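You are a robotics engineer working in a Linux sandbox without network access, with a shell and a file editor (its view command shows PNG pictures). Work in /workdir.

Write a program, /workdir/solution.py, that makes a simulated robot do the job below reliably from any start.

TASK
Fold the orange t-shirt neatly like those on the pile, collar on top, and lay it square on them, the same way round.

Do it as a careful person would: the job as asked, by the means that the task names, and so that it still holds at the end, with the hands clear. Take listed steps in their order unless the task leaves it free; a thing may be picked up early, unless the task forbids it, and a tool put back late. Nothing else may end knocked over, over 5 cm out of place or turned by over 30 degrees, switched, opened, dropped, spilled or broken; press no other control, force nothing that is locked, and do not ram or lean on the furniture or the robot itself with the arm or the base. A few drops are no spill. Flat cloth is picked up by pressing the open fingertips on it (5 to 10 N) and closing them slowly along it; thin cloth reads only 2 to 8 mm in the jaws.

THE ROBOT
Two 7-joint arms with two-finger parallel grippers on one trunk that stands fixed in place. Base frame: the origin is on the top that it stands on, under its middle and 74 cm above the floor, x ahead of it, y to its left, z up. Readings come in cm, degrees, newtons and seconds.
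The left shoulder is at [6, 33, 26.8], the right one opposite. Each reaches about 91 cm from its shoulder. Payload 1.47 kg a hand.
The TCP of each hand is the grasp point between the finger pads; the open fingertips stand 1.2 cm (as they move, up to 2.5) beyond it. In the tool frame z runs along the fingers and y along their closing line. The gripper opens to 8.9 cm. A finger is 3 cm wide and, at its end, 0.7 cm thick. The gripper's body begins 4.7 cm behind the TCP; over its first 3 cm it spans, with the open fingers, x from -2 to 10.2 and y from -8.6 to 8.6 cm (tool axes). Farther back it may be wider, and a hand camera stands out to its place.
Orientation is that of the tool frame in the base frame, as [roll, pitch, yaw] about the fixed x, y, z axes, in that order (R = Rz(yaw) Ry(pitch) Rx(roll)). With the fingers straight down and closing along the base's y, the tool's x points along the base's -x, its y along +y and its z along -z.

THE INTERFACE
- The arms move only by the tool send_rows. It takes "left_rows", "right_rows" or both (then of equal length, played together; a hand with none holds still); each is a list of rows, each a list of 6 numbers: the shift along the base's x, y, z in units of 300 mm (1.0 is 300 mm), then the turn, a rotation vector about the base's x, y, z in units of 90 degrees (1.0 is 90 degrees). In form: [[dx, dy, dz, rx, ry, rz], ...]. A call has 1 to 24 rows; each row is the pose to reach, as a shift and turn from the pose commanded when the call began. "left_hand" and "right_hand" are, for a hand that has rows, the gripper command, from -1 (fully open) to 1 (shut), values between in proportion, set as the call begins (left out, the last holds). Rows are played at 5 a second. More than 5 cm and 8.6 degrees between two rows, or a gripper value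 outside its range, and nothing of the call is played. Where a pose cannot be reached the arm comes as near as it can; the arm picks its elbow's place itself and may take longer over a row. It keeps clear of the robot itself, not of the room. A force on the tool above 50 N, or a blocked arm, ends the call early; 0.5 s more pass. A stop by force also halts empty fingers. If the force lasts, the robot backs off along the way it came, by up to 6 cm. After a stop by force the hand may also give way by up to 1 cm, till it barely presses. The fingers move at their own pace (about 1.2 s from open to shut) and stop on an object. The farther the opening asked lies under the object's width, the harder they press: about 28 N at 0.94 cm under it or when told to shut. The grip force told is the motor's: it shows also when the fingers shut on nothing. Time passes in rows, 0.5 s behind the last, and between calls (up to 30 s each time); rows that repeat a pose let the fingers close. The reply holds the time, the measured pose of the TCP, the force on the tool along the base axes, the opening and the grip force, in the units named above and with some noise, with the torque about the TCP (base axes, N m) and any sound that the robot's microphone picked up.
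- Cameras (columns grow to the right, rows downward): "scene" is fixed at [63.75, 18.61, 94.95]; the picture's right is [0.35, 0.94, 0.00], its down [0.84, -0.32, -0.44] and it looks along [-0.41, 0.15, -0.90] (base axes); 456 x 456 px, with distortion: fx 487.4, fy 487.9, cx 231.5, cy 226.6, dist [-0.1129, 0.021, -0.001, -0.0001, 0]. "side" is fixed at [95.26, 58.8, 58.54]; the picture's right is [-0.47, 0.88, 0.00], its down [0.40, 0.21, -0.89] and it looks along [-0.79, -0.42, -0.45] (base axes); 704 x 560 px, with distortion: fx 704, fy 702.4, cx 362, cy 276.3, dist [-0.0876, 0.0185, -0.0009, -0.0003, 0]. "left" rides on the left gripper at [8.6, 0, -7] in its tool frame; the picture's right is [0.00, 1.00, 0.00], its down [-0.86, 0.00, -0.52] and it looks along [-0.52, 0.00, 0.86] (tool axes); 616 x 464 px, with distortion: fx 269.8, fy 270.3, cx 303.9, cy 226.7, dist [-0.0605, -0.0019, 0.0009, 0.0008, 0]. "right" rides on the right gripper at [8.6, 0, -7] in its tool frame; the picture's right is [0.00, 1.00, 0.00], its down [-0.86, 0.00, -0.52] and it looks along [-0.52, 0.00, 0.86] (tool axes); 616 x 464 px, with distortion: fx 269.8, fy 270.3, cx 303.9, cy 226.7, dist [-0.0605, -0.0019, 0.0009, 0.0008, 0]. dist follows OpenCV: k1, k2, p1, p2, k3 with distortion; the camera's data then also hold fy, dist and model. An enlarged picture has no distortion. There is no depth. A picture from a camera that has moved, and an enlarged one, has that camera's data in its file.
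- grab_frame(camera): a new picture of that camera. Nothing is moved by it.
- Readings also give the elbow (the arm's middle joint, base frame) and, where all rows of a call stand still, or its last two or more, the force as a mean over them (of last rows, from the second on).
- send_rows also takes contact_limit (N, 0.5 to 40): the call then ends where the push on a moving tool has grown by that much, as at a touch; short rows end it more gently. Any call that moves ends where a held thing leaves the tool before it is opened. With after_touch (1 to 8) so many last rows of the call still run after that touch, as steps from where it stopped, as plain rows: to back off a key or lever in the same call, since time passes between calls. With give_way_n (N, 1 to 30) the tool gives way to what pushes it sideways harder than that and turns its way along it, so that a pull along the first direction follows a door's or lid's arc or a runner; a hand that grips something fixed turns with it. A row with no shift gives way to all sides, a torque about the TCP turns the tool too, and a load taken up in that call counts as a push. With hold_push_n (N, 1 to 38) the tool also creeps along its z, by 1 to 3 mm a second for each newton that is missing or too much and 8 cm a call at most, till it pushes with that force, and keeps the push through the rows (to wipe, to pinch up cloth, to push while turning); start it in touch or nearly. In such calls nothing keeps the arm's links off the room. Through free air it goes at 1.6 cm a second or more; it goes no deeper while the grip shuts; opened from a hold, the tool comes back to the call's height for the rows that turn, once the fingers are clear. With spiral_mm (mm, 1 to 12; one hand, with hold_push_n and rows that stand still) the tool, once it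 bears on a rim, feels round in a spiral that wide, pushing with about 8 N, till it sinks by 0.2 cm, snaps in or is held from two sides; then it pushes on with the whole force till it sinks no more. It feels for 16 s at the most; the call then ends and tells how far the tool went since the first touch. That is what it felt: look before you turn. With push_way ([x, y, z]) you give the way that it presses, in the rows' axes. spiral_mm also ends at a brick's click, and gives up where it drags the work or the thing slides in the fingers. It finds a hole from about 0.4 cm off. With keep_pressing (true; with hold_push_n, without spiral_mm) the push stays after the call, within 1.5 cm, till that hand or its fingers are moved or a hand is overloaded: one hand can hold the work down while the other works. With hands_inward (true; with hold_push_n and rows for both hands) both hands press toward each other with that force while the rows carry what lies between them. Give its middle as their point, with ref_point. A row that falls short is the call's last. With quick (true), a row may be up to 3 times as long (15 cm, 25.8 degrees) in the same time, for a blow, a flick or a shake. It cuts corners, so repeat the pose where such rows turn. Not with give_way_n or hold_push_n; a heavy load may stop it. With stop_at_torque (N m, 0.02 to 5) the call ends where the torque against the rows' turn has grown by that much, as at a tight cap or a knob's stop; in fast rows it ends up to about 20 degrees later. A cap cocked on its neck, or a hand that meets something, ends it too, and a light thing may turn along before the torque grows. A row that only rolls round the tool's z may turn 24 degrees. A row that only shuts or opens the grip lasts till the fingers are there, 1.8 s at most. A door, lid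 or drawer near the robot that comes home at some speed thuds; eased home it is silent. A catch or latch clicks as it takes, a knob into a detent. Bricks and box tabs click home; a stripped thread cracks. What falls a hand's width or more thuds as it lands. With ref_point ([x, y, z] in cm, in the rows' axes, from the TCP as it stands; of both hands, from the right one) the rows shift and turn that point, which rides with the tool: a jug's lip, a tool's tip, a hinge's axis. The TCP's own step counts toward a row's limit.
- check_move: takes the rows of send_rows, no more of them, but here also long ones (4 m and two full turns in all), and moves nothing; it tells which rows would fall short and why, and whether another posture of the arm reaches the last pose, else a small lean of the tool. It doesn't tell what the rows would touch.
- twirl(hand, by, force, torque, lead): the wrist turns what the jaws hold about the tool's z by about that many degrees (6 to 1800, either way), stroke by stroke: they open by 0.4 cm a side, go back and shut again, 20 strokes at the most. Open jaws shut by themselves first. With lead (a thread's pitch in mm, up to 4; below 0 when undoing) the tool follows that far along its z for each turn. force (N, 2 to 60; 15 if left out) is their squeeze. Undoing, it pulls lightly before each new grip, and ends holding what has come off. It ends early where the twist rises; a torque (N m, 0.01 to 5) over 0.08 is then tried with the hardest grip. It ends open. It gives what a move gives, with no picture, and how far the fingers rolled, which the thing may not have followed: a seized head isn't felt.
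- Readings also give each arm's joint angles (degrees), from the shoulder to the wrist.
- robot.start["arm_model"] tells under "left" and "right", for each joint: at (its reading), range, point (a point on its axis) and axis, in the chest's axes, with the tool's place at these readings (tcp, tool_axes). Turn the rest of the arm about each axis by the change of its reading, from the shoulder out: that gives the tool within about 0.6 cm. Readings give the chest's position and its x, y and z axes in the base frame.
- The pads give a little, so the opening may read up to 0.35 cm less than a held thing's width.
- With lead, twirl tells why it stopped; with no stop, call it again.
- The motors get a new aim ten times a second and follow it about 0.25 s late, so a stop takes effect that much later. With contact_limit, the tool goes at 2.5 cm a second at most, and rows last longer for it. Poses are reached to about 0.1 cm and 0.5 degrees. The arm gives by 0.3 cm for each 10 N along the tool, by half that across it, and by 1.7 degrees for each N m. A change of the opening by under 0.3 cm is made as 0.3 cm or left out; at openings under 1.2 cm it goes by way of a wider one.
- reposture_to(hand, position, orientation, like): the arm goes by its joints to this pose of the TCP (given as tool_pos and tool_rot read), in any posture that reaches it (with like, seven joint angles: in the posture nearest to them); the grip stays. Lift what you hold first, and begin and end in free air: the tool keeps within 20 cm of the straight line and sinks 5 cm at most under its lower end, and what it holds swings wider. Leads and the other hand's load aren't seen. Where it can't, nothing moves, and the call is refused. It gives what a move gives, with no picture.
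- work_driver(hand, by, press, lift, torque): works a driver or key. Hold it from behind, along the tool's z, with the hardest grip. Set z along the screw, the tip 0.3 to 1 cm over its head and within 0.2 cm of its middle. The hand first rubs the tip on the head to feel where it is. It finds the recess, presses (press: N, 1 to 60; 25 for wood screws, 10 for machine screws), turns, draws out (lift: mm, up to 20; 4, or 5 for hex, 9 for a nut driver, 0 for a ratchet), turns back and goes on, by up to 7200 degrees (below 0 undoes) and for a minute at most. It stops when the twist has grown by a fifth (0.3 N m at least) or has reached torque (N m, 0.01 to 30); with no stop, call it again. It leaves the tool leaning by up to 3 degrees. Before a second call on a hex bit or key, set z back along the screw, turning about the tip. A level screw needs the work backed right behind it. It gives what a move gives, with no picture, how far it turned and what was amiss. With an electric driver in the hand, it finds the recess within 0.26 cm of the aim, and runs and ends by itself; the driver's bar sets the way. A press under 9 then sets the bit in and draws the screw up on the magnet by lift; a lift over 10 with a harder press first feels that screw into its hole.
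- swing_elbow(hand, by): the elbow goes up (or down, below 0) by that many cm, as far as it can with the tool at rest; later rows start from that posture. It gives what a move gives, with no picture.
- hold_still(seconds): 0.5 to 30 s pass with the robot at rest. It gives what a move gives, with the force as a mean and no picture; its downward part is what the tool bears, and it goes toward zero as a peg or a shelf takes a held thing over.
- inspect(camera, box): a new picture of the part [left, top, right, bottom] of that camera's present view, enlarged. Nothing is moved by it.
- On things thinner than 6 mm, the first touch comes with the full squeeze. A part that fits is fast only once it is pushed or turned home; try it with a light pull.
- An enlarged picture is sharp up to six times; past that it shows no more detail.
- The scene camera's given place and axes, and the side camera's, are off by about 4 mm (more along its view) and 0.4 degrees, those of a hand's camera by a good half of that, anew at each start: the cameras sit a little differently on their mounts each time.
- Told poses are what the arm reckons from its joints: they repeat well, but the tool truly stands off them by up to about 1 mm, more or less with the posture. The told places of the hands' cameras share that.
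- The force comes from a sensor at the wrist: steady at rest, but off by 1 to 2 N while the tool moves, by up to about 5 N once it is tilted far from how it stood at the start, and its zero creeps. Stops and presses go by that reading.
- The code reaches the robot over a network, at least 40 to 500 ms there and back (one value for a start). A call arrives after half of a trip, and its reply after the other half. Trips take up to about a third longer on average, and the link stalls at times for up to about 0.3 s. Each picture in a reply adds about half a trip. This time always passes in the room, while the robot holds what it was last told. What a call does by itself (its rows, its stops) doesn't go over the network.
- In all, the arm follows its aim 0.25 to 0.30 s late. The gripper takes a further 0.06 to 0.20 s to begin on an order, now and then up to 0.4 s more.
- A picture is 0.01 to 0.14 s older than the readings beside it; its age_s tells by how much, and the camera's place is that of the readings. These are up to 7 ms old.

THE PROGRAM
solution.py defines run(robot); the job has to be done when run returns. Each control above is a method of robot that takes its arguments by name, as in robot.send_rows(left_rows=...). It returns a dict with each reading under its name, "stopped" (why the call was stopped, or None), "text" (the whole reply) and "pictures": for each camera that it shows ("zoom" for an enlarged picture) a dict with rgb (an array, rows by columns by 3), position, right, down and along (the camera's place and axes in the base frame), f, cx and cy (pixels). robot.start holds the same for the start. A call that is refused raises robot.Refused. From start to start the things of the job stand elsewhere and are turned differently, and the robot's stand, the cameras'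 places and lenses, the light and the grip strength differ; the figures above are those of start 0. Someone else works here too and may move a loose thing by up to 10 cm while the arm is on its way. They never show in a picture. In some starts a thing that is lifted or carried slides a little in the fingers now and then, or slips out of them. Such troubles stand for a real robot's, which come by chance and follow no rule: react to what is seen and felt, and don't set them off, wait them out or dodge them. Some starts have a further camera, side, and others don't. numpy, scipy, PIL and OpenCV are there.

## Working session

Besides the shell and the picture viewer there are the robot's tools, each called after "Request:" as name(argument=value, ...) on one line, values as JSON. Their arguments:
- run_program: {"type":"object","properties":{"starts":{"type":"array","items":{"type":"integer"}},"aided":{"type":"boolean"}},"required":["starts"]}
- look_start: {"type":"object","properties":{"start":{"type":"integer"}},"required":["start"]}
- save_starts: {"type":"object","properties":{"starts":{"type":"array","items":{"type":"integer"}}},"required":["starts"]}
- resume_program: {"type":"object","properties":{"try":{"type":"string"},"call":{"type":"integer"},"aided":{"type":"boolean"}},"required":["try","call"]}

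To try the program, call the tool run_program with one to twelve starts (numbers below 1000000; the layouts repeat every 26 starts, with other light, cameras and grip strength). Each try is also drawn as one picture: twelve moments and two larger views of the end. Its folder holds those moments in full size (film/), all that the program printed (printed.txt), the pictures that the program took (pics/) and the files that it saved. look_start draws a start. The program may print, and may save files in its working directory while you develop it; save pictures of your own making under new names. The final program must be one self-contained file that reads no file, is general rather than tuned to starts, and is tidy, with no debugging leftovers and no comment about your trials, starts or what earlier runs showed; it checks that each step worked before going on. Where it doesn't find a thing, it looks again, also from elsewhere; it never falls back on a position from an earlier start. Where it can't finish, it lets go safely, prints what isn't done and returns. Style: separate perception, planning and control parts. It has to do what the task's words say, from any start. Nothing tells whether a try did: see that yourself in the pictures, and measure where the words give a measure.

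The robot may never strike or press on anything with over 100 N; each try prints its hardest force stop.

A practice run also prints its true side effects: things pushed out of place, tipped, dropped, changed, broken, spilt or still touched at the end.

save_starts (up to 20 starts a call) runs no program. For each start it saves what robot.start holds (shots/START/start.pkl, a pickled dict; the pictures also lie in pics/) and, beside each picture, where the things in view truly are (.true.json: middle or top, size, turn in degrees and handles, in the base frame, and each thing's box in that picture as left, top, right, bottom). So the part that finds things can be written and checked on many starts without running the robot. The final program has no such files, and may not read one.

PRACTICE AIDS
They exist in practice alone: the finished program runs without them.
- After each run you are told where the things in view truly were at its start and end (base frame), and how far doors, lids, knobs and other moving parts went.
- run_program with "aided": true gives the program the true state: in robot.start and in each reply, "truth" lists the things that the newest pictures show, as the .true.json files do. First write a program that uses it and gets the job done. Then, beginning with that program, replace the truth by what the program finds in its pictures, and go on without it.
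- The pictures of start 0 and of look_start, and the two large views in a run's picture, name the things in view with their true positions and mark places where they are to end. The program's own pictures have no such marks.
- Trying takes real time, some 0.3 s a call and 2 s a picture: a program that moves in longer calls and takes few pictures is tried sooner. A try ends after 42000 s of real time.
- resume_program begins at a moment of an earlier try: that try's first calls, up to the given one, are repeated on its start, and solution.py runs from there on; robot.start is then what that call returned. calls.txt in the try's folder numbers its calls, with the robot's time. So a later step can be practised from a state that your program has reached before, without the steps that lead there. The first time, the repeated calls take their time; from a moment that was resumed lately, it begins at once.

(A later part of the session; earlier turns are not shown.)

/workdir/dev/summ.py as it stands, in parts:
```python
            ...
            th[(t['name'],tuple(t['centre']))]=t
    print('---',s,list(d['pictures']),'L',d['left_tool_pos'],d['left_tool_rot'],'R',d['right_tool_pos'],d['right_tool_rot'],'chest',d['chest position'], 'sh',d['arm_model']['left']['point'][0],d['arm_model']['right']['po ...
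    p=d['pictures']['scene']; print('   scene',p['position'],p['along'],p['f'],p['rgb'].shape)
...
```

View /workdir/out/mont0.png

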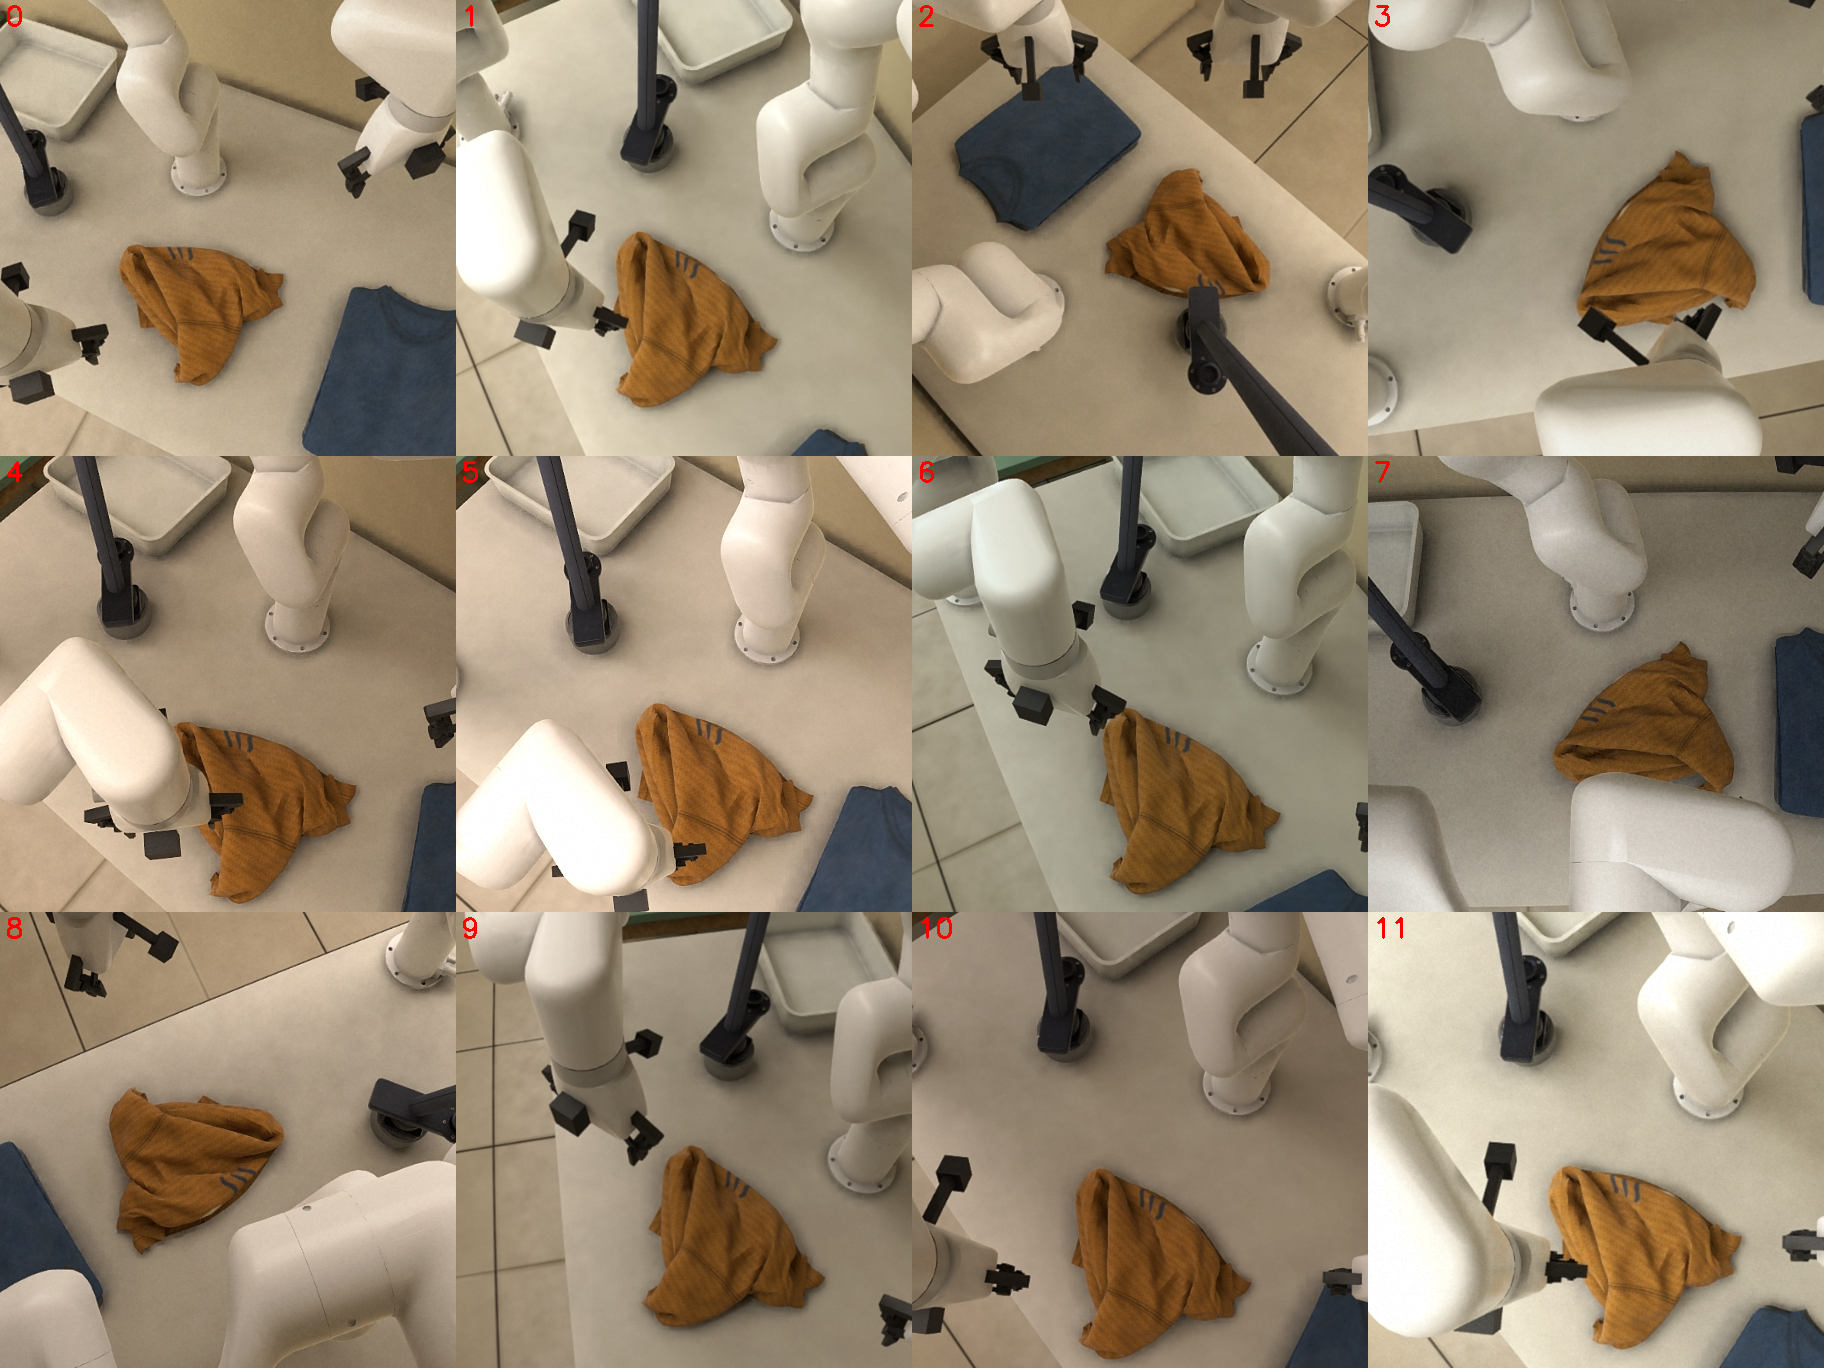

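View /workdir/out/mont1.png

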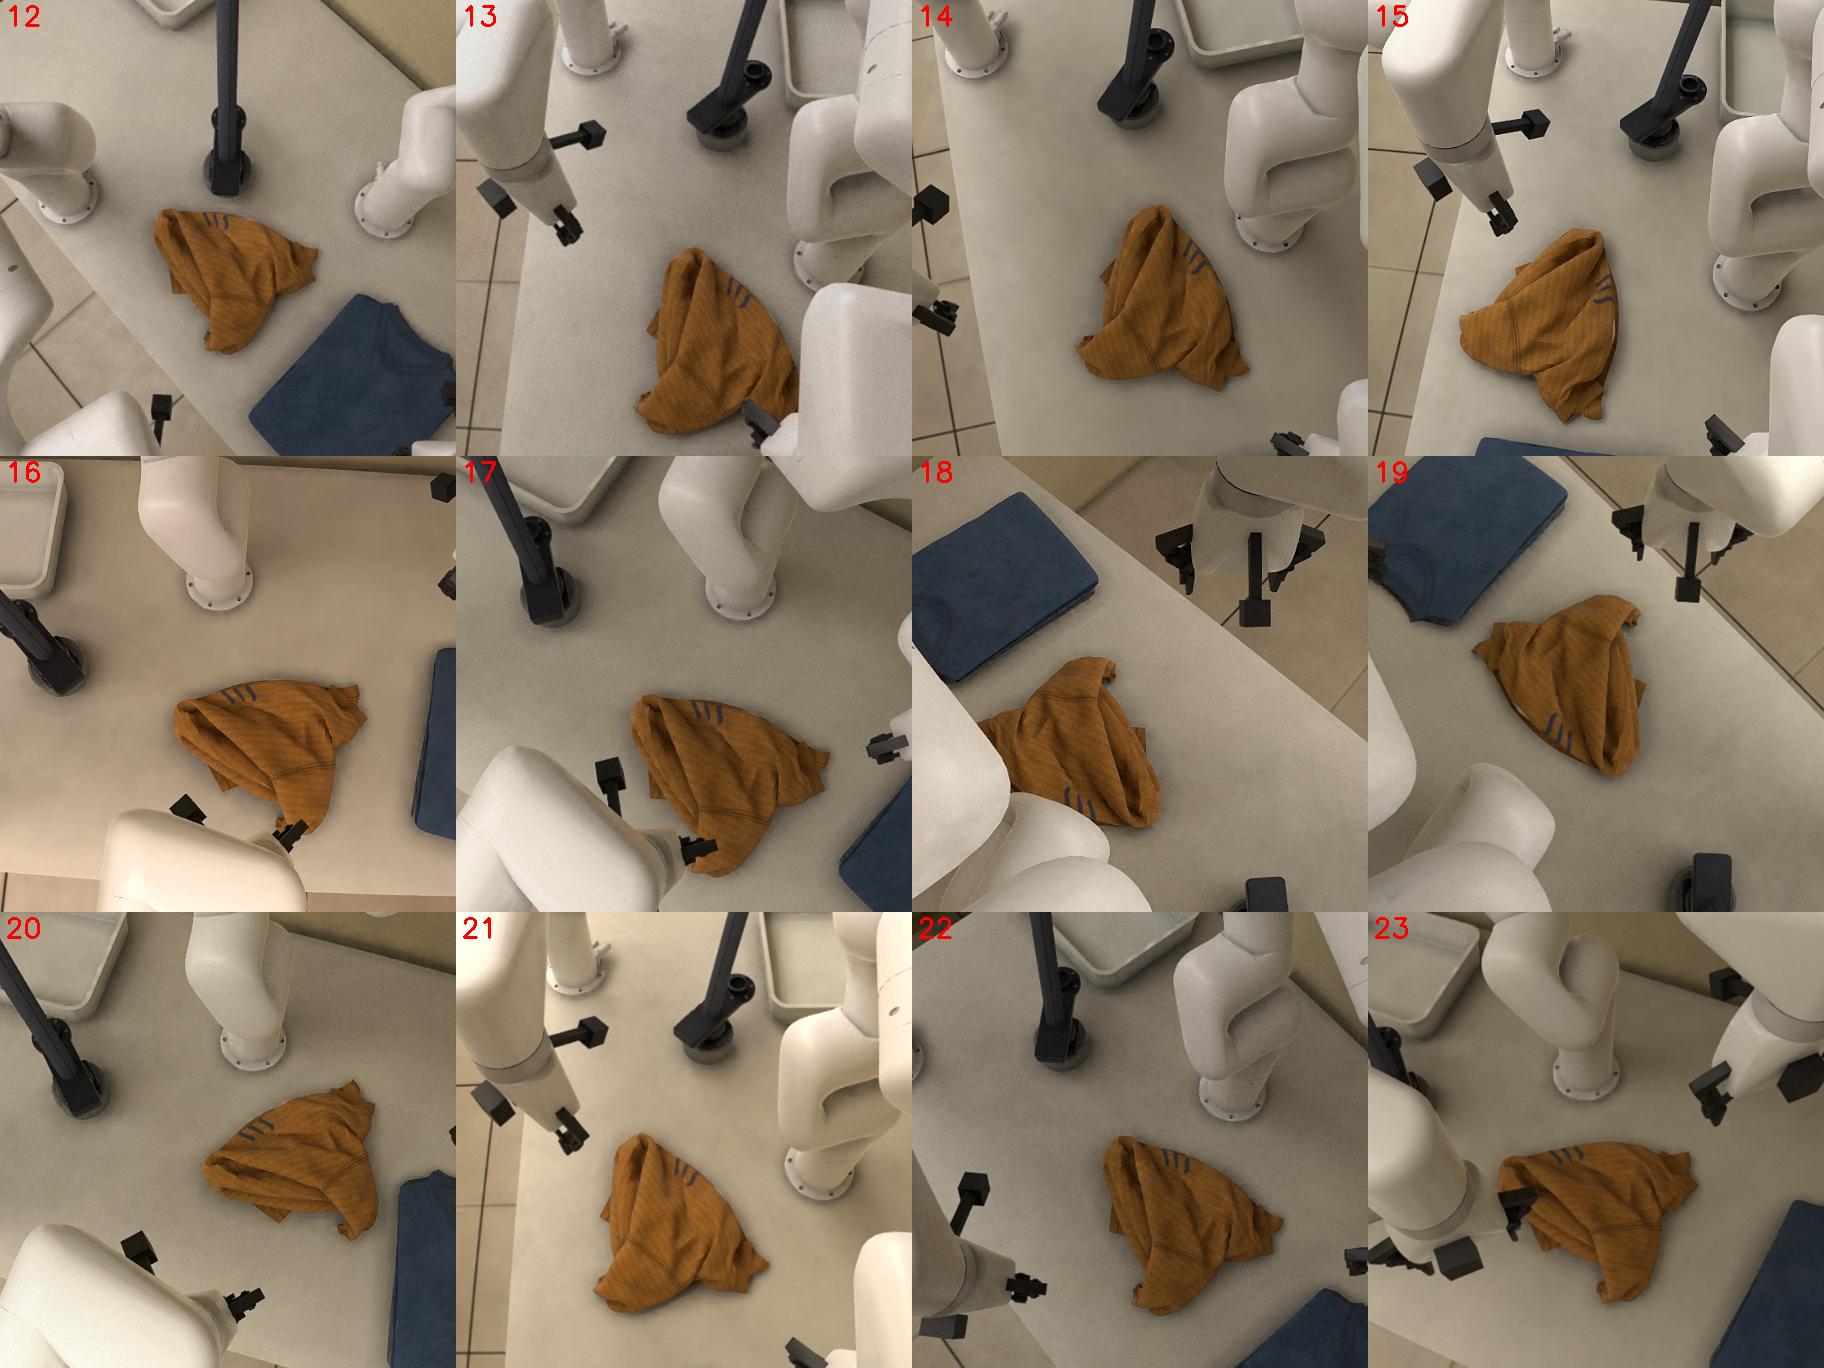

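```bash
cd /workdir; cat > dev/geo.py <<'E'
import numpy as np,cv2,json,pickle
def project(p,P):
    d=np.asarray(P,float)-np.asarray(p['position'])
    z=d@np.asarray(p['along']); zz=np.where(z>1e-3,z,np.nan)
    x=d@np.asarray(p['right'])/zz; y=d@np.asarray(p['down'])/zz
    k=p.get('dist')
    if k is not None:
        r2=x*x+y*y; r2=np.where(r2>3.0,np.nan,r2)
        g=1+k[0]*r2+k[1]*r2**2+k[4]*r2**3
        x,y=x*g+2*k[2]*x*y+k[3]*(r2+2*x*x), y*g+k[2]*(r2+2*y*y)+2*k[3]*x*y
    return np.stack([p['f']*x+p['cx'],p.get('fy',p['f'])*y+p['cy']],-1)
def ortho(p,x0,x1,y0,y1,s,z=0):
    # picture: up = +x, left = +y
    xs=np.arange(x1,x0,-1/s); ys=np.arange(y1,y0,-1/s)
    X,Y=np.meshgrid(xs,ys,indexing='ij')
    uv=project(p,np.stack([X,Y,np.full_like(X,z)],-1))
    uv=np.nan_to_num(uv,nan=-10).astype(np.float32)
    im=cv2.remap(p['rgb'],uv[...,0],uv[...,1],cv2.INTER_LINEAR)
    h,w=p['rgb'].shape[:2]
    ok=(uv[...,0]>=0)&(uv[...,0]<w-1)&(uv[...,1]>=0)&(uv[...,1]<h-1)
    return im,ok
def grid(im,x0,x1,y0,y1,s,step=10):
    for x in range(int(np.ceil(x0/step))*step,int(x1),step):
        r=int((x1-x)*s); cv2.line(im,(0,r),(im.shape[1],r),(0,160,0),1); cv2.putText(im,str(x),(2,r-2),0,0.4,(255,0,0),1)
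    for y in range(int(np.ceil(y0/step))*step,int(y1),step):
        c=int((y1-y)*s); cv2.line(im,(c,0),(c,im.shape[0]),(0,160,0),1); cv2.putText(im,str(y),(c+2,12),0,0.4,(255,0,0),1)
    return im
def load(f):
    p=json.load(open(f+'.json')); p['rgb']=cv2.imread(f+'.png')[:,:,::-1].copy(); return p
E
cat > dev/o1.py <<'E'
import sys; sys.path.insert(0,'dev')
from geo import *
B=(-60,110,-70,110); s=5
outs=[]
for grp in ([i for i in range(28) if i not in (2,12)],[2],[12]):
    st=[]
    for k in grp:
        d=pickle.load(open(f'shots/{k}/start.pkl','rb'))
        for c,p in d['pictures'].items():
            im,ok=ortho(p,*B,s)
            if c in('left','right'):
                q=dict(p); m=np.full(p['rgb'].shape,255,np.uint8); m[410:]=0; m[265:,:215]=0; m[265:,395:]=0; q['rgb']=m
                ok&=ortho(q,*B,s)[0][...,0]>128
            im=im.astype(np.float16); im[~ok]=np.nan; st.append(im[::1,::1])
            if len(grp)>1 and len(st)>60: break
    st=np.stack(st)
    out=np.concatenate([np.nan_to_num(np.nanmedian(st[:,i:i+50].astype(np.float32),0)) for i in range(0,st.shape[1],50)]).astype(np.uint8)
    outs.append(grid(out.copy(),*B,s)[:,:,::-1])
cv2.imwrite('out/o.png',np.hstack(outs[:2]))
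E
python3 dev/o1.py 2>&1 | grep -v -i warn | head
```

```text
  out=np.concatenate([np.nan_to_num(np.nanmedian(st[:,i:i+50].astype(np.float32),0)) for i in range(0,st.shape[1],50)]).astype(np.uint8)
```

View /workdir/out/o.png

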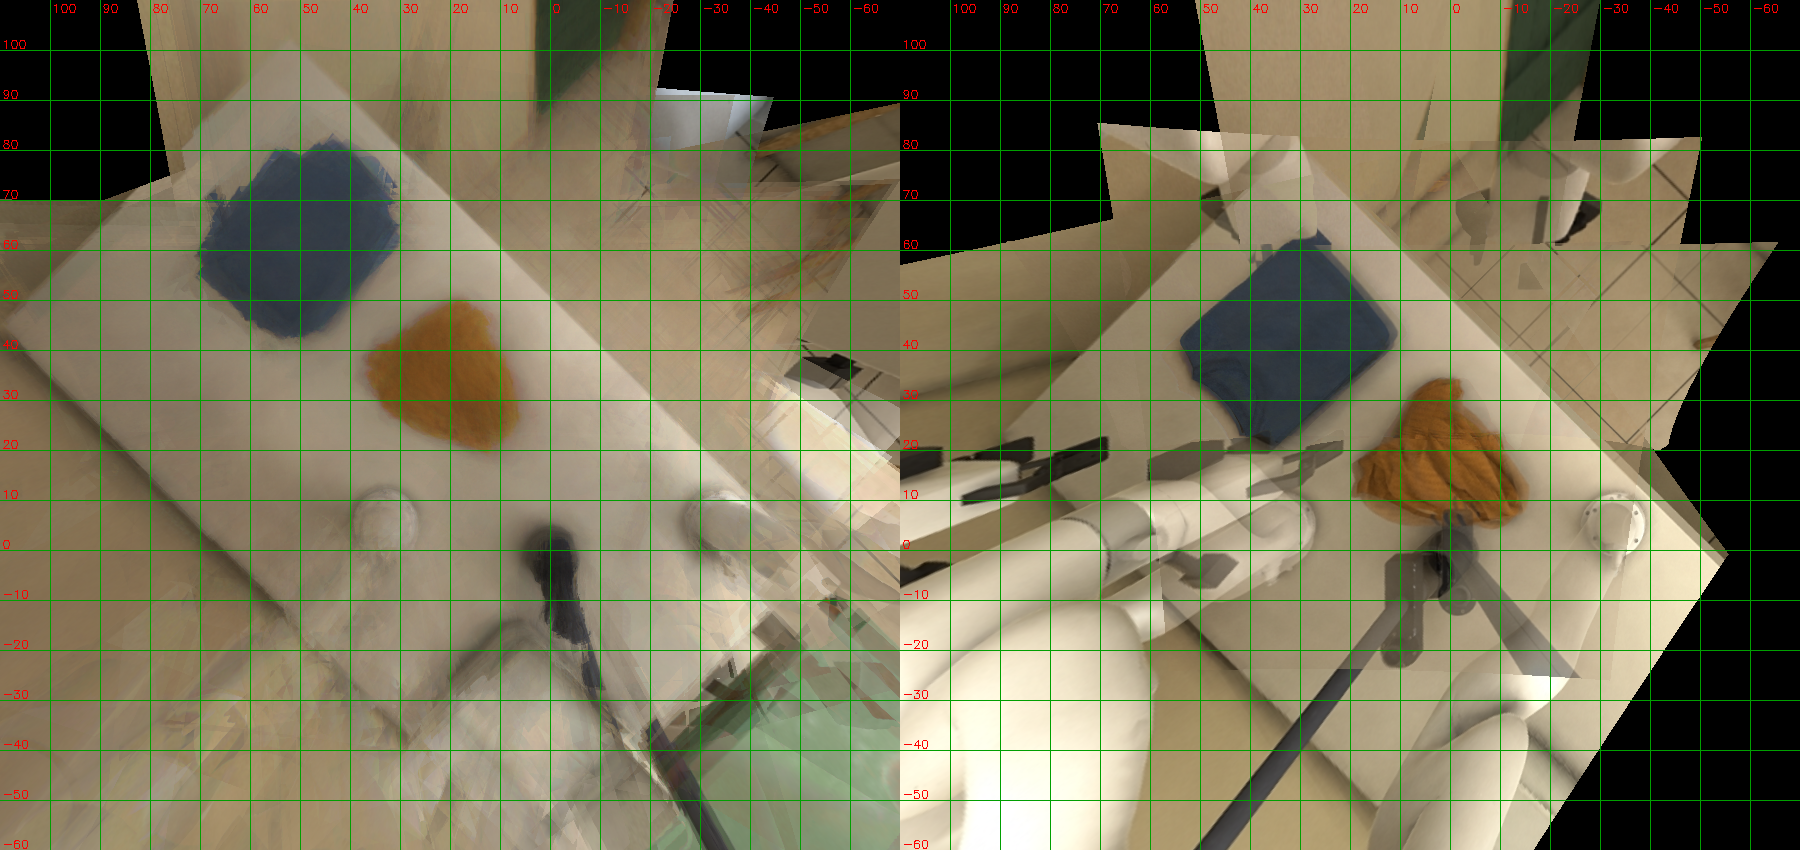

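```bash
cd /workdir; cat > dev/lib0.py <<'E'
import time, json, pickle
import numpy as np, cv2
from scipy.spatial.transform import Rotation as Rot

def unit(v):
    v=np.asarray(v,float); return v/np.linalg.norm(v)
def frame(z,x):
    z=unit(z); x=np.asarray(x,float); x=unit(x-z*(x@z)); return np.stack([x,np.cross(z,x),z],1)
def down(yaw):
    "fingers down, the camera on the side of the azimuth yaw"
    a=np.radians(yaw); return frame([0,0,-1],[np.cos(a),np.sin(a),0])
class Bot:
    def __init__(s,robot):
        s.r=robot; s.last=dict(robot.start); s.n=0; s.t0=time.time()
    def take(s,rep,what=''):
        s.last.update(rep); s.rep=rep; s.n+=1
        L=s.last
        print(f"[{s.n}] {what} t={L['time_s']} real={time.time()-s.t0:.0f} stop={rep.get('stopped')} L{L['left_tool_pos']} F{L['left_contact_force']} w{L['left_grip_width']} R{L['right_tool_pos']} F{L['right_contact_force']} w{L['right_grip_width']} pics={list(rep.get('pictures',{}))}")
        for t in rep.get('truth',[]) or []:
            if isinstance(t,dict) and 'orange' in t['name']: print('     ',{k:v for k,v in t.items() if k not in('box','name')})
        return rep
    def pos(s,h): return np.array(s.last[h+'_tool_pos'],float)
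    def rot(s,h): return Rot.from_euler('xyz',s.last[h+'_tool_rot'],degrees=True).as_matrix()
    def go(s,left=None,right=None,step=4.5,turn=8.0,grips={},hold=0,**kw):
        "each hand: list of (pos,R) waypoints, equally many"
        W={h:w for h,w in(('left',left),('right',right)) if w is not None}
        W={h:(w if isinstance(w,list) else [w]) for h,w in W.items()}
        cur={h:(s.pos(h),s.rot(h)) for h in W}; seq={h:[] for h in W}
        for i in range(len(next(iter(W.values())))):
            tg={h:(np.array(W[h][i][0],float) if W[h][i][0] is not None else cur[h][0],W[h][i][1] if W[h][i][1] is not None else cur[h][1]) for h in W}
            rv={h:Rot.from_matrix(tg[h][1]@cur[h][1].T).as_rotvec() for h in W}
            n=max(1,int(np.ceil(max(max(np.linalg.norm(tg[h][0]-cur[h][0])/step,np.degrees(np.linalg.norm(rv[h]))/turn) for h in W))))
            for h in W:
                for k in range(1,n+1): seq[h].append((cur[h][0]+(tg[h][0]-cur[h][0])*k/n,Rot.from_rotvec(rv[h]*k/n).as_matrix()@cur[h][1]))
            cur=tg
        for h in W: seq[h]+= [seq[h][-1]]*hold
        base={h:(s.pos(h),s.rot(h)) for h in W}; N=len(next(iter(seq.values())))
        i=0
        while i<N:
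            j=min(N,i+24)
            while j>i+1 and any(np.linalg.norm(Rot.from_matrix(R@base[h][1].T).as_rotvec())>3.0 for h in W for p,R in seq[h][i:j]): j-=1
            a={}
            for h in W:
                a[h+'_rows']=[[*map(float,(p-base[h][0])/30),*map(float,Rot.from_matrix(R@base[h][1].T).as_rotvec()/(np.pi/2))] for p,R in seq[h][i:j]]
                if h in grips: a[h+'_hand']=grips[h]
            rep=s.take(s.r.send_rows(**a,**kw),'go')
            if rep['stopped']: print(rep['text']); return rep
            base={h:seq[h][j-1] for h in W}; i=j
        return rep
    def still(s,hands,n=1,grips={},**kw):
        a={h+'_rows':[[0]*6]*n for h in hands}; a.update({h+'_hand':g for h,g in grips.items()})
        return s.take(s.r.send_rows(**a,**kw),'still')
    def grab(s,c):
        return s.take(s.r.grab_frame(camera=c),'grab '+c)['pictures'][c]
E
cat > dev/e1.py <<'E'
def run(robot):
    b=Bot(robot)
    print(type(robot.start.get('truth')), robot.start.get('truth'))
    r=b.go(left=([30,30,22],None),right=([40,-15,35],None))
    print(r['text']); print(r.keys())
    b.grab('left')
    r=b.take(robot.inspect(camera='scene',box=[110,230,290,400])); print(r['text']); print({k:(v if k!='rgb' else v.shape) for k,v in r['pictures']['zoom'].items()})
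    b.go(left=([45.5,14.5,10],None))
    r=b.go(left=([45.5,14.5,0],None),contact_limit=5); print(r['text'])
    r=b.still(['left'],8,{'left':1},hold_push_n=6); print(r['text'])
    b.go(left=([45.5,14.5,40],None))
    b.grab('side')
    b.go(left=([45.5,14.5,62],None))
    b.take(robot.hold_still(seconds=1))
    b.grab('side'); b.grab('scene')
E
cat dev/lib0.py dev/e1.py > solution.py
```

```text
(no output)
```

Request:
run_program(starts=[0], aided=true)

```text
start 0: the program ran to its end; ended at 18 s after 12 calls; force stops 0; side effects: ts shirt is still touched; picture: runs/003_start0/film.png
truly, at the start (base frame, cm): orange t-shirt middle [34.5, 21.6, 2.8], its own corners (two of the hem, then the upper outer ends) [[44.0, 19.1, 0.1], [38.3, 29.2, 1.8], [48.1, 15.4, 0.1], [20.0, 16.0, 0.1]], the middle of its top edge [33.9, 37.6, 1.3], 18% lying open; folded t-shirt middle [63.4, 52.5, 2.9], turned 47.0 degrees; folded t-shirt middle [62.5, 54.2, 0.9], turned 44.0 degrees
truly, at the end (base frame, cm): orange t-shirt middle [42.2, 15.1, 19.1], its own corners (two of the hem, then the upper outer ends) [[45.4, 19.0, 0.1], [38.6, 15.1, 6.4], [47.7, 12.7, 51.5], [22.6, 18.4, 2.4]], the middle of its top edge [50.3, 14.7, 18.4], 11% lying open
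-0.1, -0.8] w0.65 R[39.96, -14.98, 35.02] F[-0.1, 0.0, -0.3] w8.88 pics=[]
      {'centre': [38.3, 17.8, 10.6], 'corners': [[33.3, 5.2, 8.9], [51.4, 13.0, 28.0], [42.4, 29.8, 4.4], [21.5, 20.1, 1.3]], 'top_z': 40.2, 'own_corners': [[44.5, 18.7, 0.1], [41.3, 26.3, 3.4], [47.5, 12.7, 37.0], [20.1, 16.2, 0.8]], 'lies_open': 0.15, 'neck': [46.9, 22.4, 5.0]}
[8] grab side t=14.6 real=426 stop=None L[45.35, 14.4, 39.84] F[0.0, -0.1, -0.8] w0.65 R[39.96, -14.98, 35.02] F[-0.1, 0.0, -0.3] w8.88 pics=['side']
      {'centre': [38.2, 17.8, 10.6], 'corners': [[32.7, 5.2, 8.9], [51.6, 13.7, 32.2], [42.4, 30.0, 4.4], [21.5, 20.1, 1.3]], 'top_z': 40.2, 'own_corners': [[44.5, 18.7, 0.1], [41.3, 26.3, 3.4], [47.4, 12.7, 37.0], [20.1, 16.2, 0.8]], 'lies_open': 0.16, 'neck': [46.9, 22.6, 5.2]}
[9] go t=16.4 real=511 stop=None L[45.49, 14.37, 54.54] F[-0.1, -0.1, -1.1] w0.65 R[39.97, -14.99, 35.02] F[0.1, 0.1, -0.1] w8.88 pics=[]
      {'centre': [42.2, 15.0, 19.1], 'corners': [[20.9, 16.5, 1.5], [44.2, 5.5, 13.5], [52.6, 15.1, 46.1], [26.6, 21.8, 0.9]], 'top_z': 55.0, 'own_corners': [[45.4, 19.0, 0.1], [38.5, 15.1, 6.4], [47.7, 12.7, 51.6], [22.6, 18.4, 2.5]], 'lies_open': 0.11, 'neck': [50.3, 14.4, 18.4]}
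[10]  t=18.0 real=617 stop=None L[45.49, 14.36, 54.54] F[-0.1, 0.0, -1.1] w0.65 R[39.97, -14.99, 35.02] F[-0.1, 0.1, -0.2] w8.88 pics=[]
      {'centre': [42.2, 15.0, 19.1], 'corners': [[20.9, 16.5, 1.5], [44.5, 5.7, 13.4], [52.6, 15.3, 46.1], [26.6, 21.8, 0.9]], 'top_z': 55.0, 'own_corners': [[45.4, 19.0, 0.1], [38.6, 15.1, 6.4], [47.7, 12.7, 51.5], [22.6, 18.4, 2.4]], 'lies_open': 0.11, 'neck': [50.3, 14.6, 18.3]}
[11] grab side t=18.0 real=626 stop=None L[45.49, 14.36, 54.54] F[-0.1, 0.0, -1.1] w0.65 R[39.97, -14.99, 35.02] F[-0.1, 0.1, -0.2] w8.88 pics=['side']
      {'centre': [42.2, 15.1, 19.1], 'corners': [[20.9, 16.5, 1.5], [44.6, 5.7, 13.4], [52.6, 15.3, 46.1], [26.6, 21.8, 0.9]], 'top_z': 55.0, 'own_corners': [[45.4, 19.0, 0.1], [38.6, 15.1, 6.4], [47.7, 12.7, 51.5], [22.6, 18.4, 2.4]], 'lies_open': 0.11, 'neck': [50.3, 14.6, 18.3]}
[12] grab scene t=18.0 real=638 stop=None L[45.49, 14.36, 54.54] F[-0.1, 0.0, -1.1] w0.65 R[39.97, -14.99, 35.02] F[-0.1, 0.1, -0.2] w8.88 pics=['scene']
      {'centre': [42.2, 15.1, 19.1], 'corners': [[20.8, 16.5, 1.5], [44.5, 5.7, 13.4], [53.0, 14.5, 25.6], [26.6, 21.8, 0.9]], 'top_z': 55.0, 'own_corners': [[45.4, 19.0, 0.1], [38.6, 15.1, 6.4], [47.7, 12.7, 51.5], [22.6, 18.4, 2.4]], 'lies_open': 0.11, 'neck': [50.3, 14.7, 18.3]}
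```

```bash
cd /workdir; ls -R runs | head -60; cat runs/003_start0/calls.txt; cut -c1-420 runs/003_start0/printed.txt
```

```text
runs:
003_start0

runs/003_start0:
calls.txt
film
film.png
pics
printed.txt
solution.py

runs/003_start0/film:
00_0s.png
01_0s.png
02_8s.png
03_8s.png
04_8s.png
05_15s.png
06_15s.png
07_18s.png
08_18s.png
09_18s.png
10_18s.png
11_18s.png

runs/003_start0/pics:
000_left.json
000_left.png
000_right.json
000_right.png
000_scene.json
000_scene.png
000_side.json
000_side.png
002_left.json
002_left.png
003_zoom.json
003_zoom.png
010_side.json
010_side.png
013_side.json
013_side.png
014_scene.json
014_scene.png
1 2.2 s send_rows
2 2.3 s grab_frame
3 2.5 s inspect
4 4.4 s send_rows
5 8.5 s send_rows
6 12.1 s send_rows
7 14.6 s send_rows
8 14.7 s grab_frame
9 16.4 s send_rows
10 18.0 s hold_still
11 18.1 s grab_frame
12 18.2 s grab_frame
<class 'list'> [{'name': 'orange t-shirt', 'centre': [34.5, 21.6, 2.8], 'corners': [[20.9, 11.0, 1.7], [47.9, 13.6, 0.9], [41.2, 38.7, 0.2], [23.3, 26.4, 0.1]], 'top_z': 8.3, 'own_corners': [[44.0, 19.1, 0.1], [38.3, 29.2, 1.8], [48.1, 15.4, 0.1], [20.0, 16.0, 0.1]], 'lies_open': 0.18, 'neck': [33.9, 37.6, 1.3]}, {'name': 'folded t-shirt', 'centre': [63.4, 52.5, 2.9], 'size': [28.6, 37.2, 2.0], 'yaw': 47.0, 'tilt': 0
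[1] go t=2.2 real=13 stop=None L[30.01, 30.04, 21.96] F[0.0, 0.1, 0.1] w8.88 R[39.95, -15.03, 35.03] F[0.2, 0.2, 0.0] w8.88 pics=[]
      {'centre': [34.5, 21.6, 2.8], 'corners': [[20.9, 11.0, 1.7], [47.9, 13.6, 0.9], [41.2, 38.7, 0.2], [23.3, 26.4, 0.1]], 'top_z': 8.3, 'own_corners': [[44.0, 19.1, 0.1], [38.3, 29.2, 1.8], [48.1, 15.4, 0.1], [20.0, 16.0, 0.1]], 'lies_open': 0.18, 'neck': [33.9, 37.6, 1.3]}
time_s: 2.2
left_tool_pos: [30.01, 30.04, 21.96]
left_tool_rot: [179.9, 0.1, -180.0]
left_contact_force: [0.0, 0.1, 0.1]
left_torque: [-0.01, 0.0, 0.0]
left_grip_width: 8.88
left_finger_force: 0.1
left_joint angles: [-36.3, -59.1, 33.6, 155.1, 28.8, 80.3, 157.3]
left_elbow: [-10.71, 17.1, 45.59]
right_tool_pos: [39.95, -15.03, 35.03]
right_tool_rot: [179.9, 0.0, 179.8]
right_contact_force: [0.2, 0.2, 0.0]
right_torque: [-0.03, 0.04, -0.01]
right_grip_width: 8.88
right_finger_force: 0.3
right_joint angles: [25.2, -18.2, 2.2, 115.3, 0.7, 82.8, -152.6]
right_elbow: [2.1, -34.61, 56.3]
left joints allow a turn about the tool's z of: [360.0, -30.0]
right joints allow a turn about the tool's z of: [360.0, -20.0]
chest position: [-0.02, 0.01, 26.81]
chest axes: [[1.0, -0.0001, 0.0], [0.0001, 1.0, 0.0], [0.0, 0.0, 1.0]]
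dict_keys(['stopped', 'text', 'time_s', 'left_tool_pos', 'left_tool_rot', 'left_contact_force', 'left_torque', 'left_grip_width', 'left_finger_force', 'left_joint angles', 'left_elbow', 'right_tool_pos', 'right_tool_rot', 'right_contact_force', 'right_torque', 'right_grip_width', 'right_finger_force', 'right_joint angles', 'right_elbow', "left joints allow a turn about the tool's z of", "right joints allow a turn abo
[2] grab left t=2.2 real=15 stop=None L[30.01, 30.04, 21.96] F[0.0, 0.1, 0.1] w8.88 R[39.95, -15.03, 35.03] F[0.2, 0.2, 0.0] w8.88 pics=['left']
      {'centre': [34.5, 21.6, 2.8], 'corners': [[20.9, 11.0, 1.7], [47.9, 13.6, 0.9], [41.2, 38.7, 0.2], [23.3, 26.4, 0.1]], 'top_z': 8.3, 'own_corners': [[44.0, 19.1, 0.1], [38.3, 29.2, 1.8], [48.1, 15.4, 0.1], [20.0, 16.0, 0.1]], 'lies_open': 0.18, 'neck': [33.9, 37.6, 1.3]}
[3]  t=2.2 real=17 stop=None L[30.01, 30.04, 21.96] F[0.0, 0.1, 0.1] w8.88 R[39.95, -15.03, 35.03] F[0.2, 0.2, 0.0] w8.88 pics=['zoom']
      {'centre': [34.5, 21.6, 2.8], 'corners': [[20.9, 11.0, 1.7], [47.9, 13.6, 0.9], [41.2, 38.7, 0.2], [23.3, 26.4, 0.1]], 'top_z': 8.3, 'own_corners': [[44.0, 19.1, 0.1], [38.3, 29.2, 1.8], [48.1, 15.4, 0.1], [20.0, 16.0, 0.1]], 'lies_open': 0.18, 'neck': [33.9, 37.6, 1.3]}
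2.48 times; it has an f, cx and cy of its own
{'position': array([63.75, 18.61, 94.95]), 'right': array([0.3518, 0.9361, 0.    ]), 'down': array([ 0.8407, -0.316 , -0.4398]), 'along': array([-0.4117,  0.1547, -0.8981]), 'f': 1209.9, 'cx': 308.3, 'cy': 3.8, 'age_s': 0.04, 'rgb': (456, 456, 3)}
[4] go t=4.4 real=28 stop=None L[45.52, 14.45, 10.07] F[0.1, 0.0, 0.1] w8.88 R[39.96, -14.99, 35.03] F[0.2, 0.0, -0.1] w8.88 pics=[]
      {'centre': [34.5, 21.6, 2.8], 'corners': [[20.9, 11.0, 1.7], [47.9, 13.6, 0.9], [41.2, 38.7, 0.2], [23.3, 26.4, 0.1]], 'top_z': 8.3, 'own_corners': [[44.0, 19.1, 0.1], [38.3, 29.2, 1.8], [48.1, 15.4, 0.1], [20.0, 16.0, 0.1]], 'lies_open': 0.18, 'neck': [33.9, 37.6, 1.3]}
[5] go t=8.5 real=151 stop=stopped in row 3 (left hand): the force on the tool changed by as much as was asked; the commanded pose now lies on the row's line, as far along as the tool got L[45.56, 14.57, 2.58] F[0.8, -0.2, 2.8] w8.95 R[39.96, -14.99, 35.02] F[0.0, 0.1, -0.1] w8.88 pics=[]
      {'centre': [34.8, 21.5, 2.3], 'corners': [[21.2, 10.8, 1.8], [48.6, 13.7, 1.0], [41.2, 38.7, 0.2], [23.3, 26.4, 0.1]], 'top_z': 7.0, 'own_corners': [[44.0, 19.1, 0.1], [38.4, 29.1, 1.8], [48.1, 15.4, 0.1], [20.0, 16.0, 0.1]], 'lies_open': 0.18, 'neck': [33.9, 37.6, 1.3]}
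time_s: 8.5
left_tool_pos: [45.56, 14.57, 2.58]
left_tool_rot: [179.5, 0.1, 180.0]
left_contact_force: [0.8, -0.2, 2.8]
left_torque: [0.11, 0.02, -0.03]
left_grip_width: 8.95
left_finger_force: 1.0
left_joint angles: [-83.7, -46.5, 108.5, 130.9, 61.1, 51.0, 163.3]
left_elbow: [8.51, 10.21, 45.8]
right_tool_pos: [39.96, -14.99, 35.02]
right_tool_rot: [-180.0, 0.0, 179.8]
right_contact_force: [0.0, 0.1, -0.1]
right_torque: [-0.03, 0.0, -0.01]
right_grip_width: 8.88
right_finger_force: 0.0
right_joint angles: [25.2, -18.1, 2.3, 115.2, 0.7, 82.9, -152.6]
right_elbow: [2.19, -34.58, 56.3]
left joints allow a turn about the tool's z of: [360.0, -10.0]
chest position: [-0.02, 0.01, 26.81]
chest axes: [[1.0, 0.0, 0.0], [0.0, 1.0, 0.0], [0.0, 0.0, 1.0]]
stopped in row 3 (left hand): the force on the tool changed by as much as was asked; the commanded pose now lies on the row's line, as far along as the tool got
time_s: 8.5
left_tool_pos: [45.56, 14.57, 2.58]
left_tool_rot: [179.5, 0.1, 180.0]
left_contact_force: [0.8, -0.2, 2.8]
left_torque: [0.11, 0.02, -0.03]
left_grip_width: 8.95
left_finger_force: 1.0
left_joint angles: [-83.7, -46.5, 108.5, 130.9, 61.1, 51.0, 163.3]
left_elbow: [8.51, 10.21, 45.8]
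right_tool_pos: [39.96, -14.99, 35.02]
right_tool_rot: [-180.0, 0.0, 179.8]
right_contact_force: [0.0, 0.1, -0.1]
right_torque: [-0.03, 0.0, -0.01]
right_grip_width: 8.88
right_finger_force: 0.0
right_joint angles: [25.2, -18.1, 2.3, 115.2, 0.7, 82.9, -152.6]
right_elbow: [2.19, -34.58, 56.3]
left joints allow a turn about the tool's z of: [360.0, -10.0]
chest position: [-0.02, 0.01, 26.81]
chest axes: [[1.0, 0.0, 0.0], [0.0, 1.0, 0.0], [0.0, 0.0, 1.0]]
stopped in row 3 (left hand): the force on the tool changed by as much as was asked; the commanded pose now lies on the row's line, as far along as the tool got
[6] still t=12.1 real=324 stop=None L[45.61, 14.67, 2.98] F[-0.4, 2.8, 6.2] w0.67 R[39.96, -14.98, 35.02] F[0.1, 0.0, -0.2] w8.88 pics=[]
      {'centre': [35.0, 20.8, 2.3], 'corners': [[21.2, 10.9, 1.7], [49.2, 13.6, 1.3], [41.2, 38.7, 0.2], [24.7, 28.8, 0.1]], 'top_z': 7.0, 'own_corners': [[44.0, 19.0, 0.1], [40.3, 28.4, 2.6], [48.6, 14.3, 0.1], [20.0, 16.0, 0.1]], 'lies_open': 0.18, 'neck': [34.0, 37.6, 1.2]}
time_s: 12.1
left_tool_pos: [45.61, 14.67, 2.98]
left_tool_rot: [179.9, 0.3, -179.9]
left_contact_force: [-0.4, 2.8, 6.2]
left_mean force: [-0.48, 2.73, 6.31]
left_torque: [0.07, -0.03, 0.01]
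left_grip_width: 0.67
left_finger_force: 17.1
left_joint angles: [-83.3, -45.9, 107.7, 131.3, 61.1, 51.1, 163.1]
left_elbow: [8.39, 10.41, 46.0]
right_tool_pos: [39.96, -14.98, 35.02]
right_tool_rot: [-180.0, 0.0, 179.8]
right_contact_force: [0.1, 0.0, -0.2]
right_mean force: [-0.04, 0.06, -0.17]
right_torque: [-0.01, 0.02, -0.01]
right_grip_width: 8.88
right_finger_force: 0.1
right_joint angles: [25.2, -18.1, 2.3, 115.2, 0.7, 82.9, -152.6]
right_elbow: [2.19, -34.58, 56.3]
left joints allow a turn about the tool's z of: [360.0, -10.0]
chest position: [-0.02, 0.01, 26.81]
chest axes: [[1.0, 0.0, 0.0001], [0.0, 1.0, 0.0], [-0.0001, 0.0, 1.0]]
[7] go t=14.6 real=418 stop=None L[45.35, 14.4, 39.84] F[0.0, -0.1, -0.8] w0.65 R[39.96, -14.98, 35.02] F[-0.1, 0.0, -0.3] w8.88 pics=[]
      {'centre': [38.3, 17.8, 10.6], 'corners': [[33.3, 5.2, 8.9], [51.4, 13.0, 28.0], [42.4, 29.8, 4.4], [21.5, 20.1, 1.3]], 'top_z': 40.2, 'own_corners': [[44.5, 18.7, 0.1], [41.3, 26.3, 3.4], [47.5, 12.7, 37.0], [20.1, 16.2, 0.8]], 'lies_open': 0.15, 'neck': [46.9, 22.4, 5.0]}
[8] grab side t=14.6 real=426 stop=None L[45.35, 14.4, 39.84] F[0.0, -0.1, -0.8] w0.65 R[39.96, -14.98, 35.02] F[-0.1, 0.0, -0.3] w8.88 pics=['side']
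      {'centre': [38.2, 17.8, 10.6], 'corners': [[32.7, 5.2, 8.9], [51.6, 13.7, 32.2], [42.4, 30.0, 4.4], [21.5, 20.1, 1.3]], 'top_z': 40.2, 'own_corners': [[44.5, 18.7, 0.1], [41.3, 26.3, 3.4], [47.4, 12.7, 37.0], [20.1, 16.2, 0.8]], 'lies_open': 0.16, 'neck': [46.9, 22.6, 5.2]}
[9] go t=16.4 real=511 stop=None L[45.49, 14.37, 54.54] F[-0.1, -0.1, -1.1] w0.65 R[39.97, -14.99, 35.02] F[0.1, 0.1, -0.1] w8.88 pics=[]
      {'centre': [42.2, 15.0, 19.1], 'corners': [[20.9, 16.5, 1.5], [44.2, 5.5, 13.5], [52.6, 15.1, 46.1], [26.6, 21.8, 0.9]], 'top_z': 55.0, 'own_corners': [[45.4, 19.0, 0.1], [38.5, 15.1, 6.4], [47.7, 12.7, 51.6], [22.6, 18.4, 2.5]], 'lies_open': 0.11, 'neck': [50.3, 14.4, 18.4]}
[10]  t=18.0 real=617 stop=None L[45.49, 14.36, 54.54] F[-0.1, 0.0, -1.1] w0.65 R[39.97, -14.99, 35.02] F[-0.1, 0.1, -0.2] w8.88 pics=[]
      {'centre': [42.2, 15.0, 19.1], 'corners': [[20.9, 16.5, 1.5], [44.5, 5.7, 13.4], [52.6, 15.3, 46.1], [26.6, 21.8, 0.9]], 'top_z': 55.0, 'own_corners': [[45.4, 19.0, 0.1], [38.6, 15.1, 6.4], [47.7, 12.7, 51.5], [22.6, 18.4, 2.4]], 'lies_open': 0.11, 'neck': [50.3, 14.6, 18.3]}
[11] grab side t=18.0 real=626 stop=None L[45.49, 14.36, 54.54] F[-0.1, 0.0, -1.1] w0.65 R[39.97, -14.99, 35.02] F[-0.1, 0.1, -0.2] w8.88 pics=['side']
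      {'centre': [42.2, 15.1, 19.1], 'corners': [[20.9, 16.5, 1.5], [44.6, 5.7, 13.4], [52.6, 15.3, 46.1], [26.6, 21.8, 0.9]], 'top_z': 55.0, 'own_corners': [[45.4, 19.0, 0.1], [38.6, 15.1, 6.4], [47.7, 12.7, 51.5], [22.6, 18.4, 2.4]], 'lies_open': 0.11, 'neck': [50.3, 14.6, 18.3]}
[12] grab scene t=18.0 real=638 stop=None L[45.49, 14.36, 54.54] F[-0.1, 0.0, -1.1] w0.65 R[39.97, -14.99, 35.02] F[-0.1, 0.1, -0.2] w8.88 pics=['scene']
      {'centre': [42.2, 15.1, 19.1], 'corners': [[20.8, 16.5, 1.5], [44.5, 5.7, 13.4], [53.0, 14.5, 25.6], [26.6, 21.8, 0.9]], 'top_z': 55.0, 'own_corners': [[45.4, 19.0, 0.1], [38.6, 15.1, 6.4], [47.7, 12.7, 51.5], [22.6, 18.4, 2.4]], 'lies_open': 0.11, 'neck': [50.3, 14.7, 18.3]}
```

View /workdir/runs/003_start0/film.png

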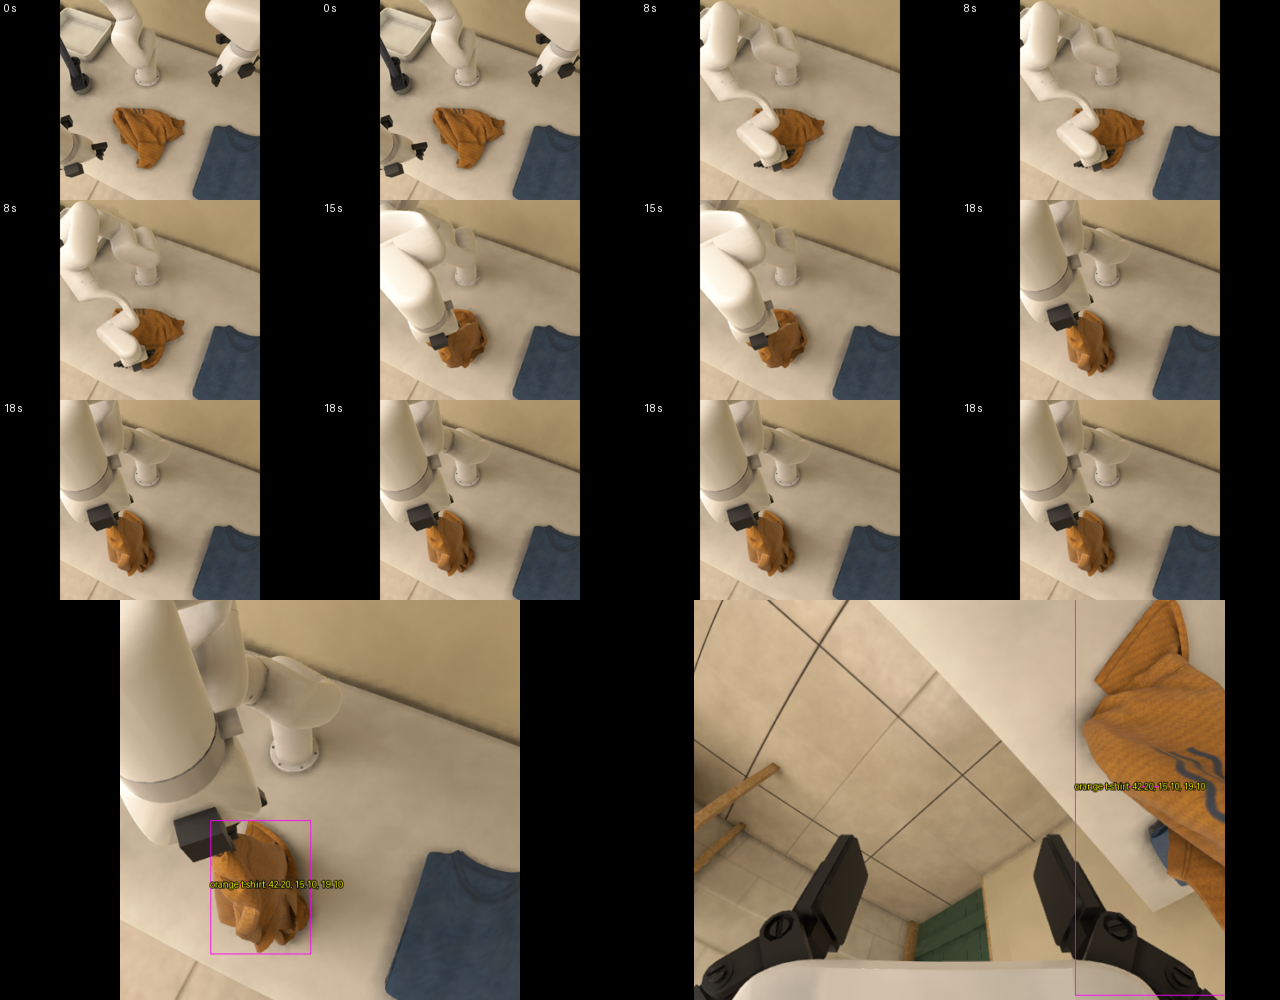

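```bash
cd /workdir; cat > dev/m.py <<'E'
import sys,cv2,numpy as np
# usage: m.py out cols height files...
out,cols,H=sys.argv[1],int(sys.argv[2]),int(sys.argv[3])
ims=[]
for f in sys.argv[4:]:
    im=cv2.imread(f); im=cv2.resize(im,(int(im.shape[1]*H/im.shape[0]),H),interpolation=cv2.INTER_CUBIC if H>im.shape[0] else cv2.INTER_AREA)
    cv2.putText(im,f.split('/')[-1][:-4],(4,16),0,0.55,(0,0,255),2); ims.append(im)
rows=[np.hstack(ims[i:i+cols]) for i in range(0,len(ims),cols)]
W=max(r.shape[1] for r in rows)
cv2.imwrite(out,np.vstack([np.pad(r,((0,0),(0,W-r.shape[1]),(0,0))) for r in rows]))
E
P=runs/003_start0/pics; python3 dev/m.py out/a.png 2 700 $P/002_left.png $P/003_zoom.png $P/010_side.png $P/013_side.png
```

```text
(no output)
```

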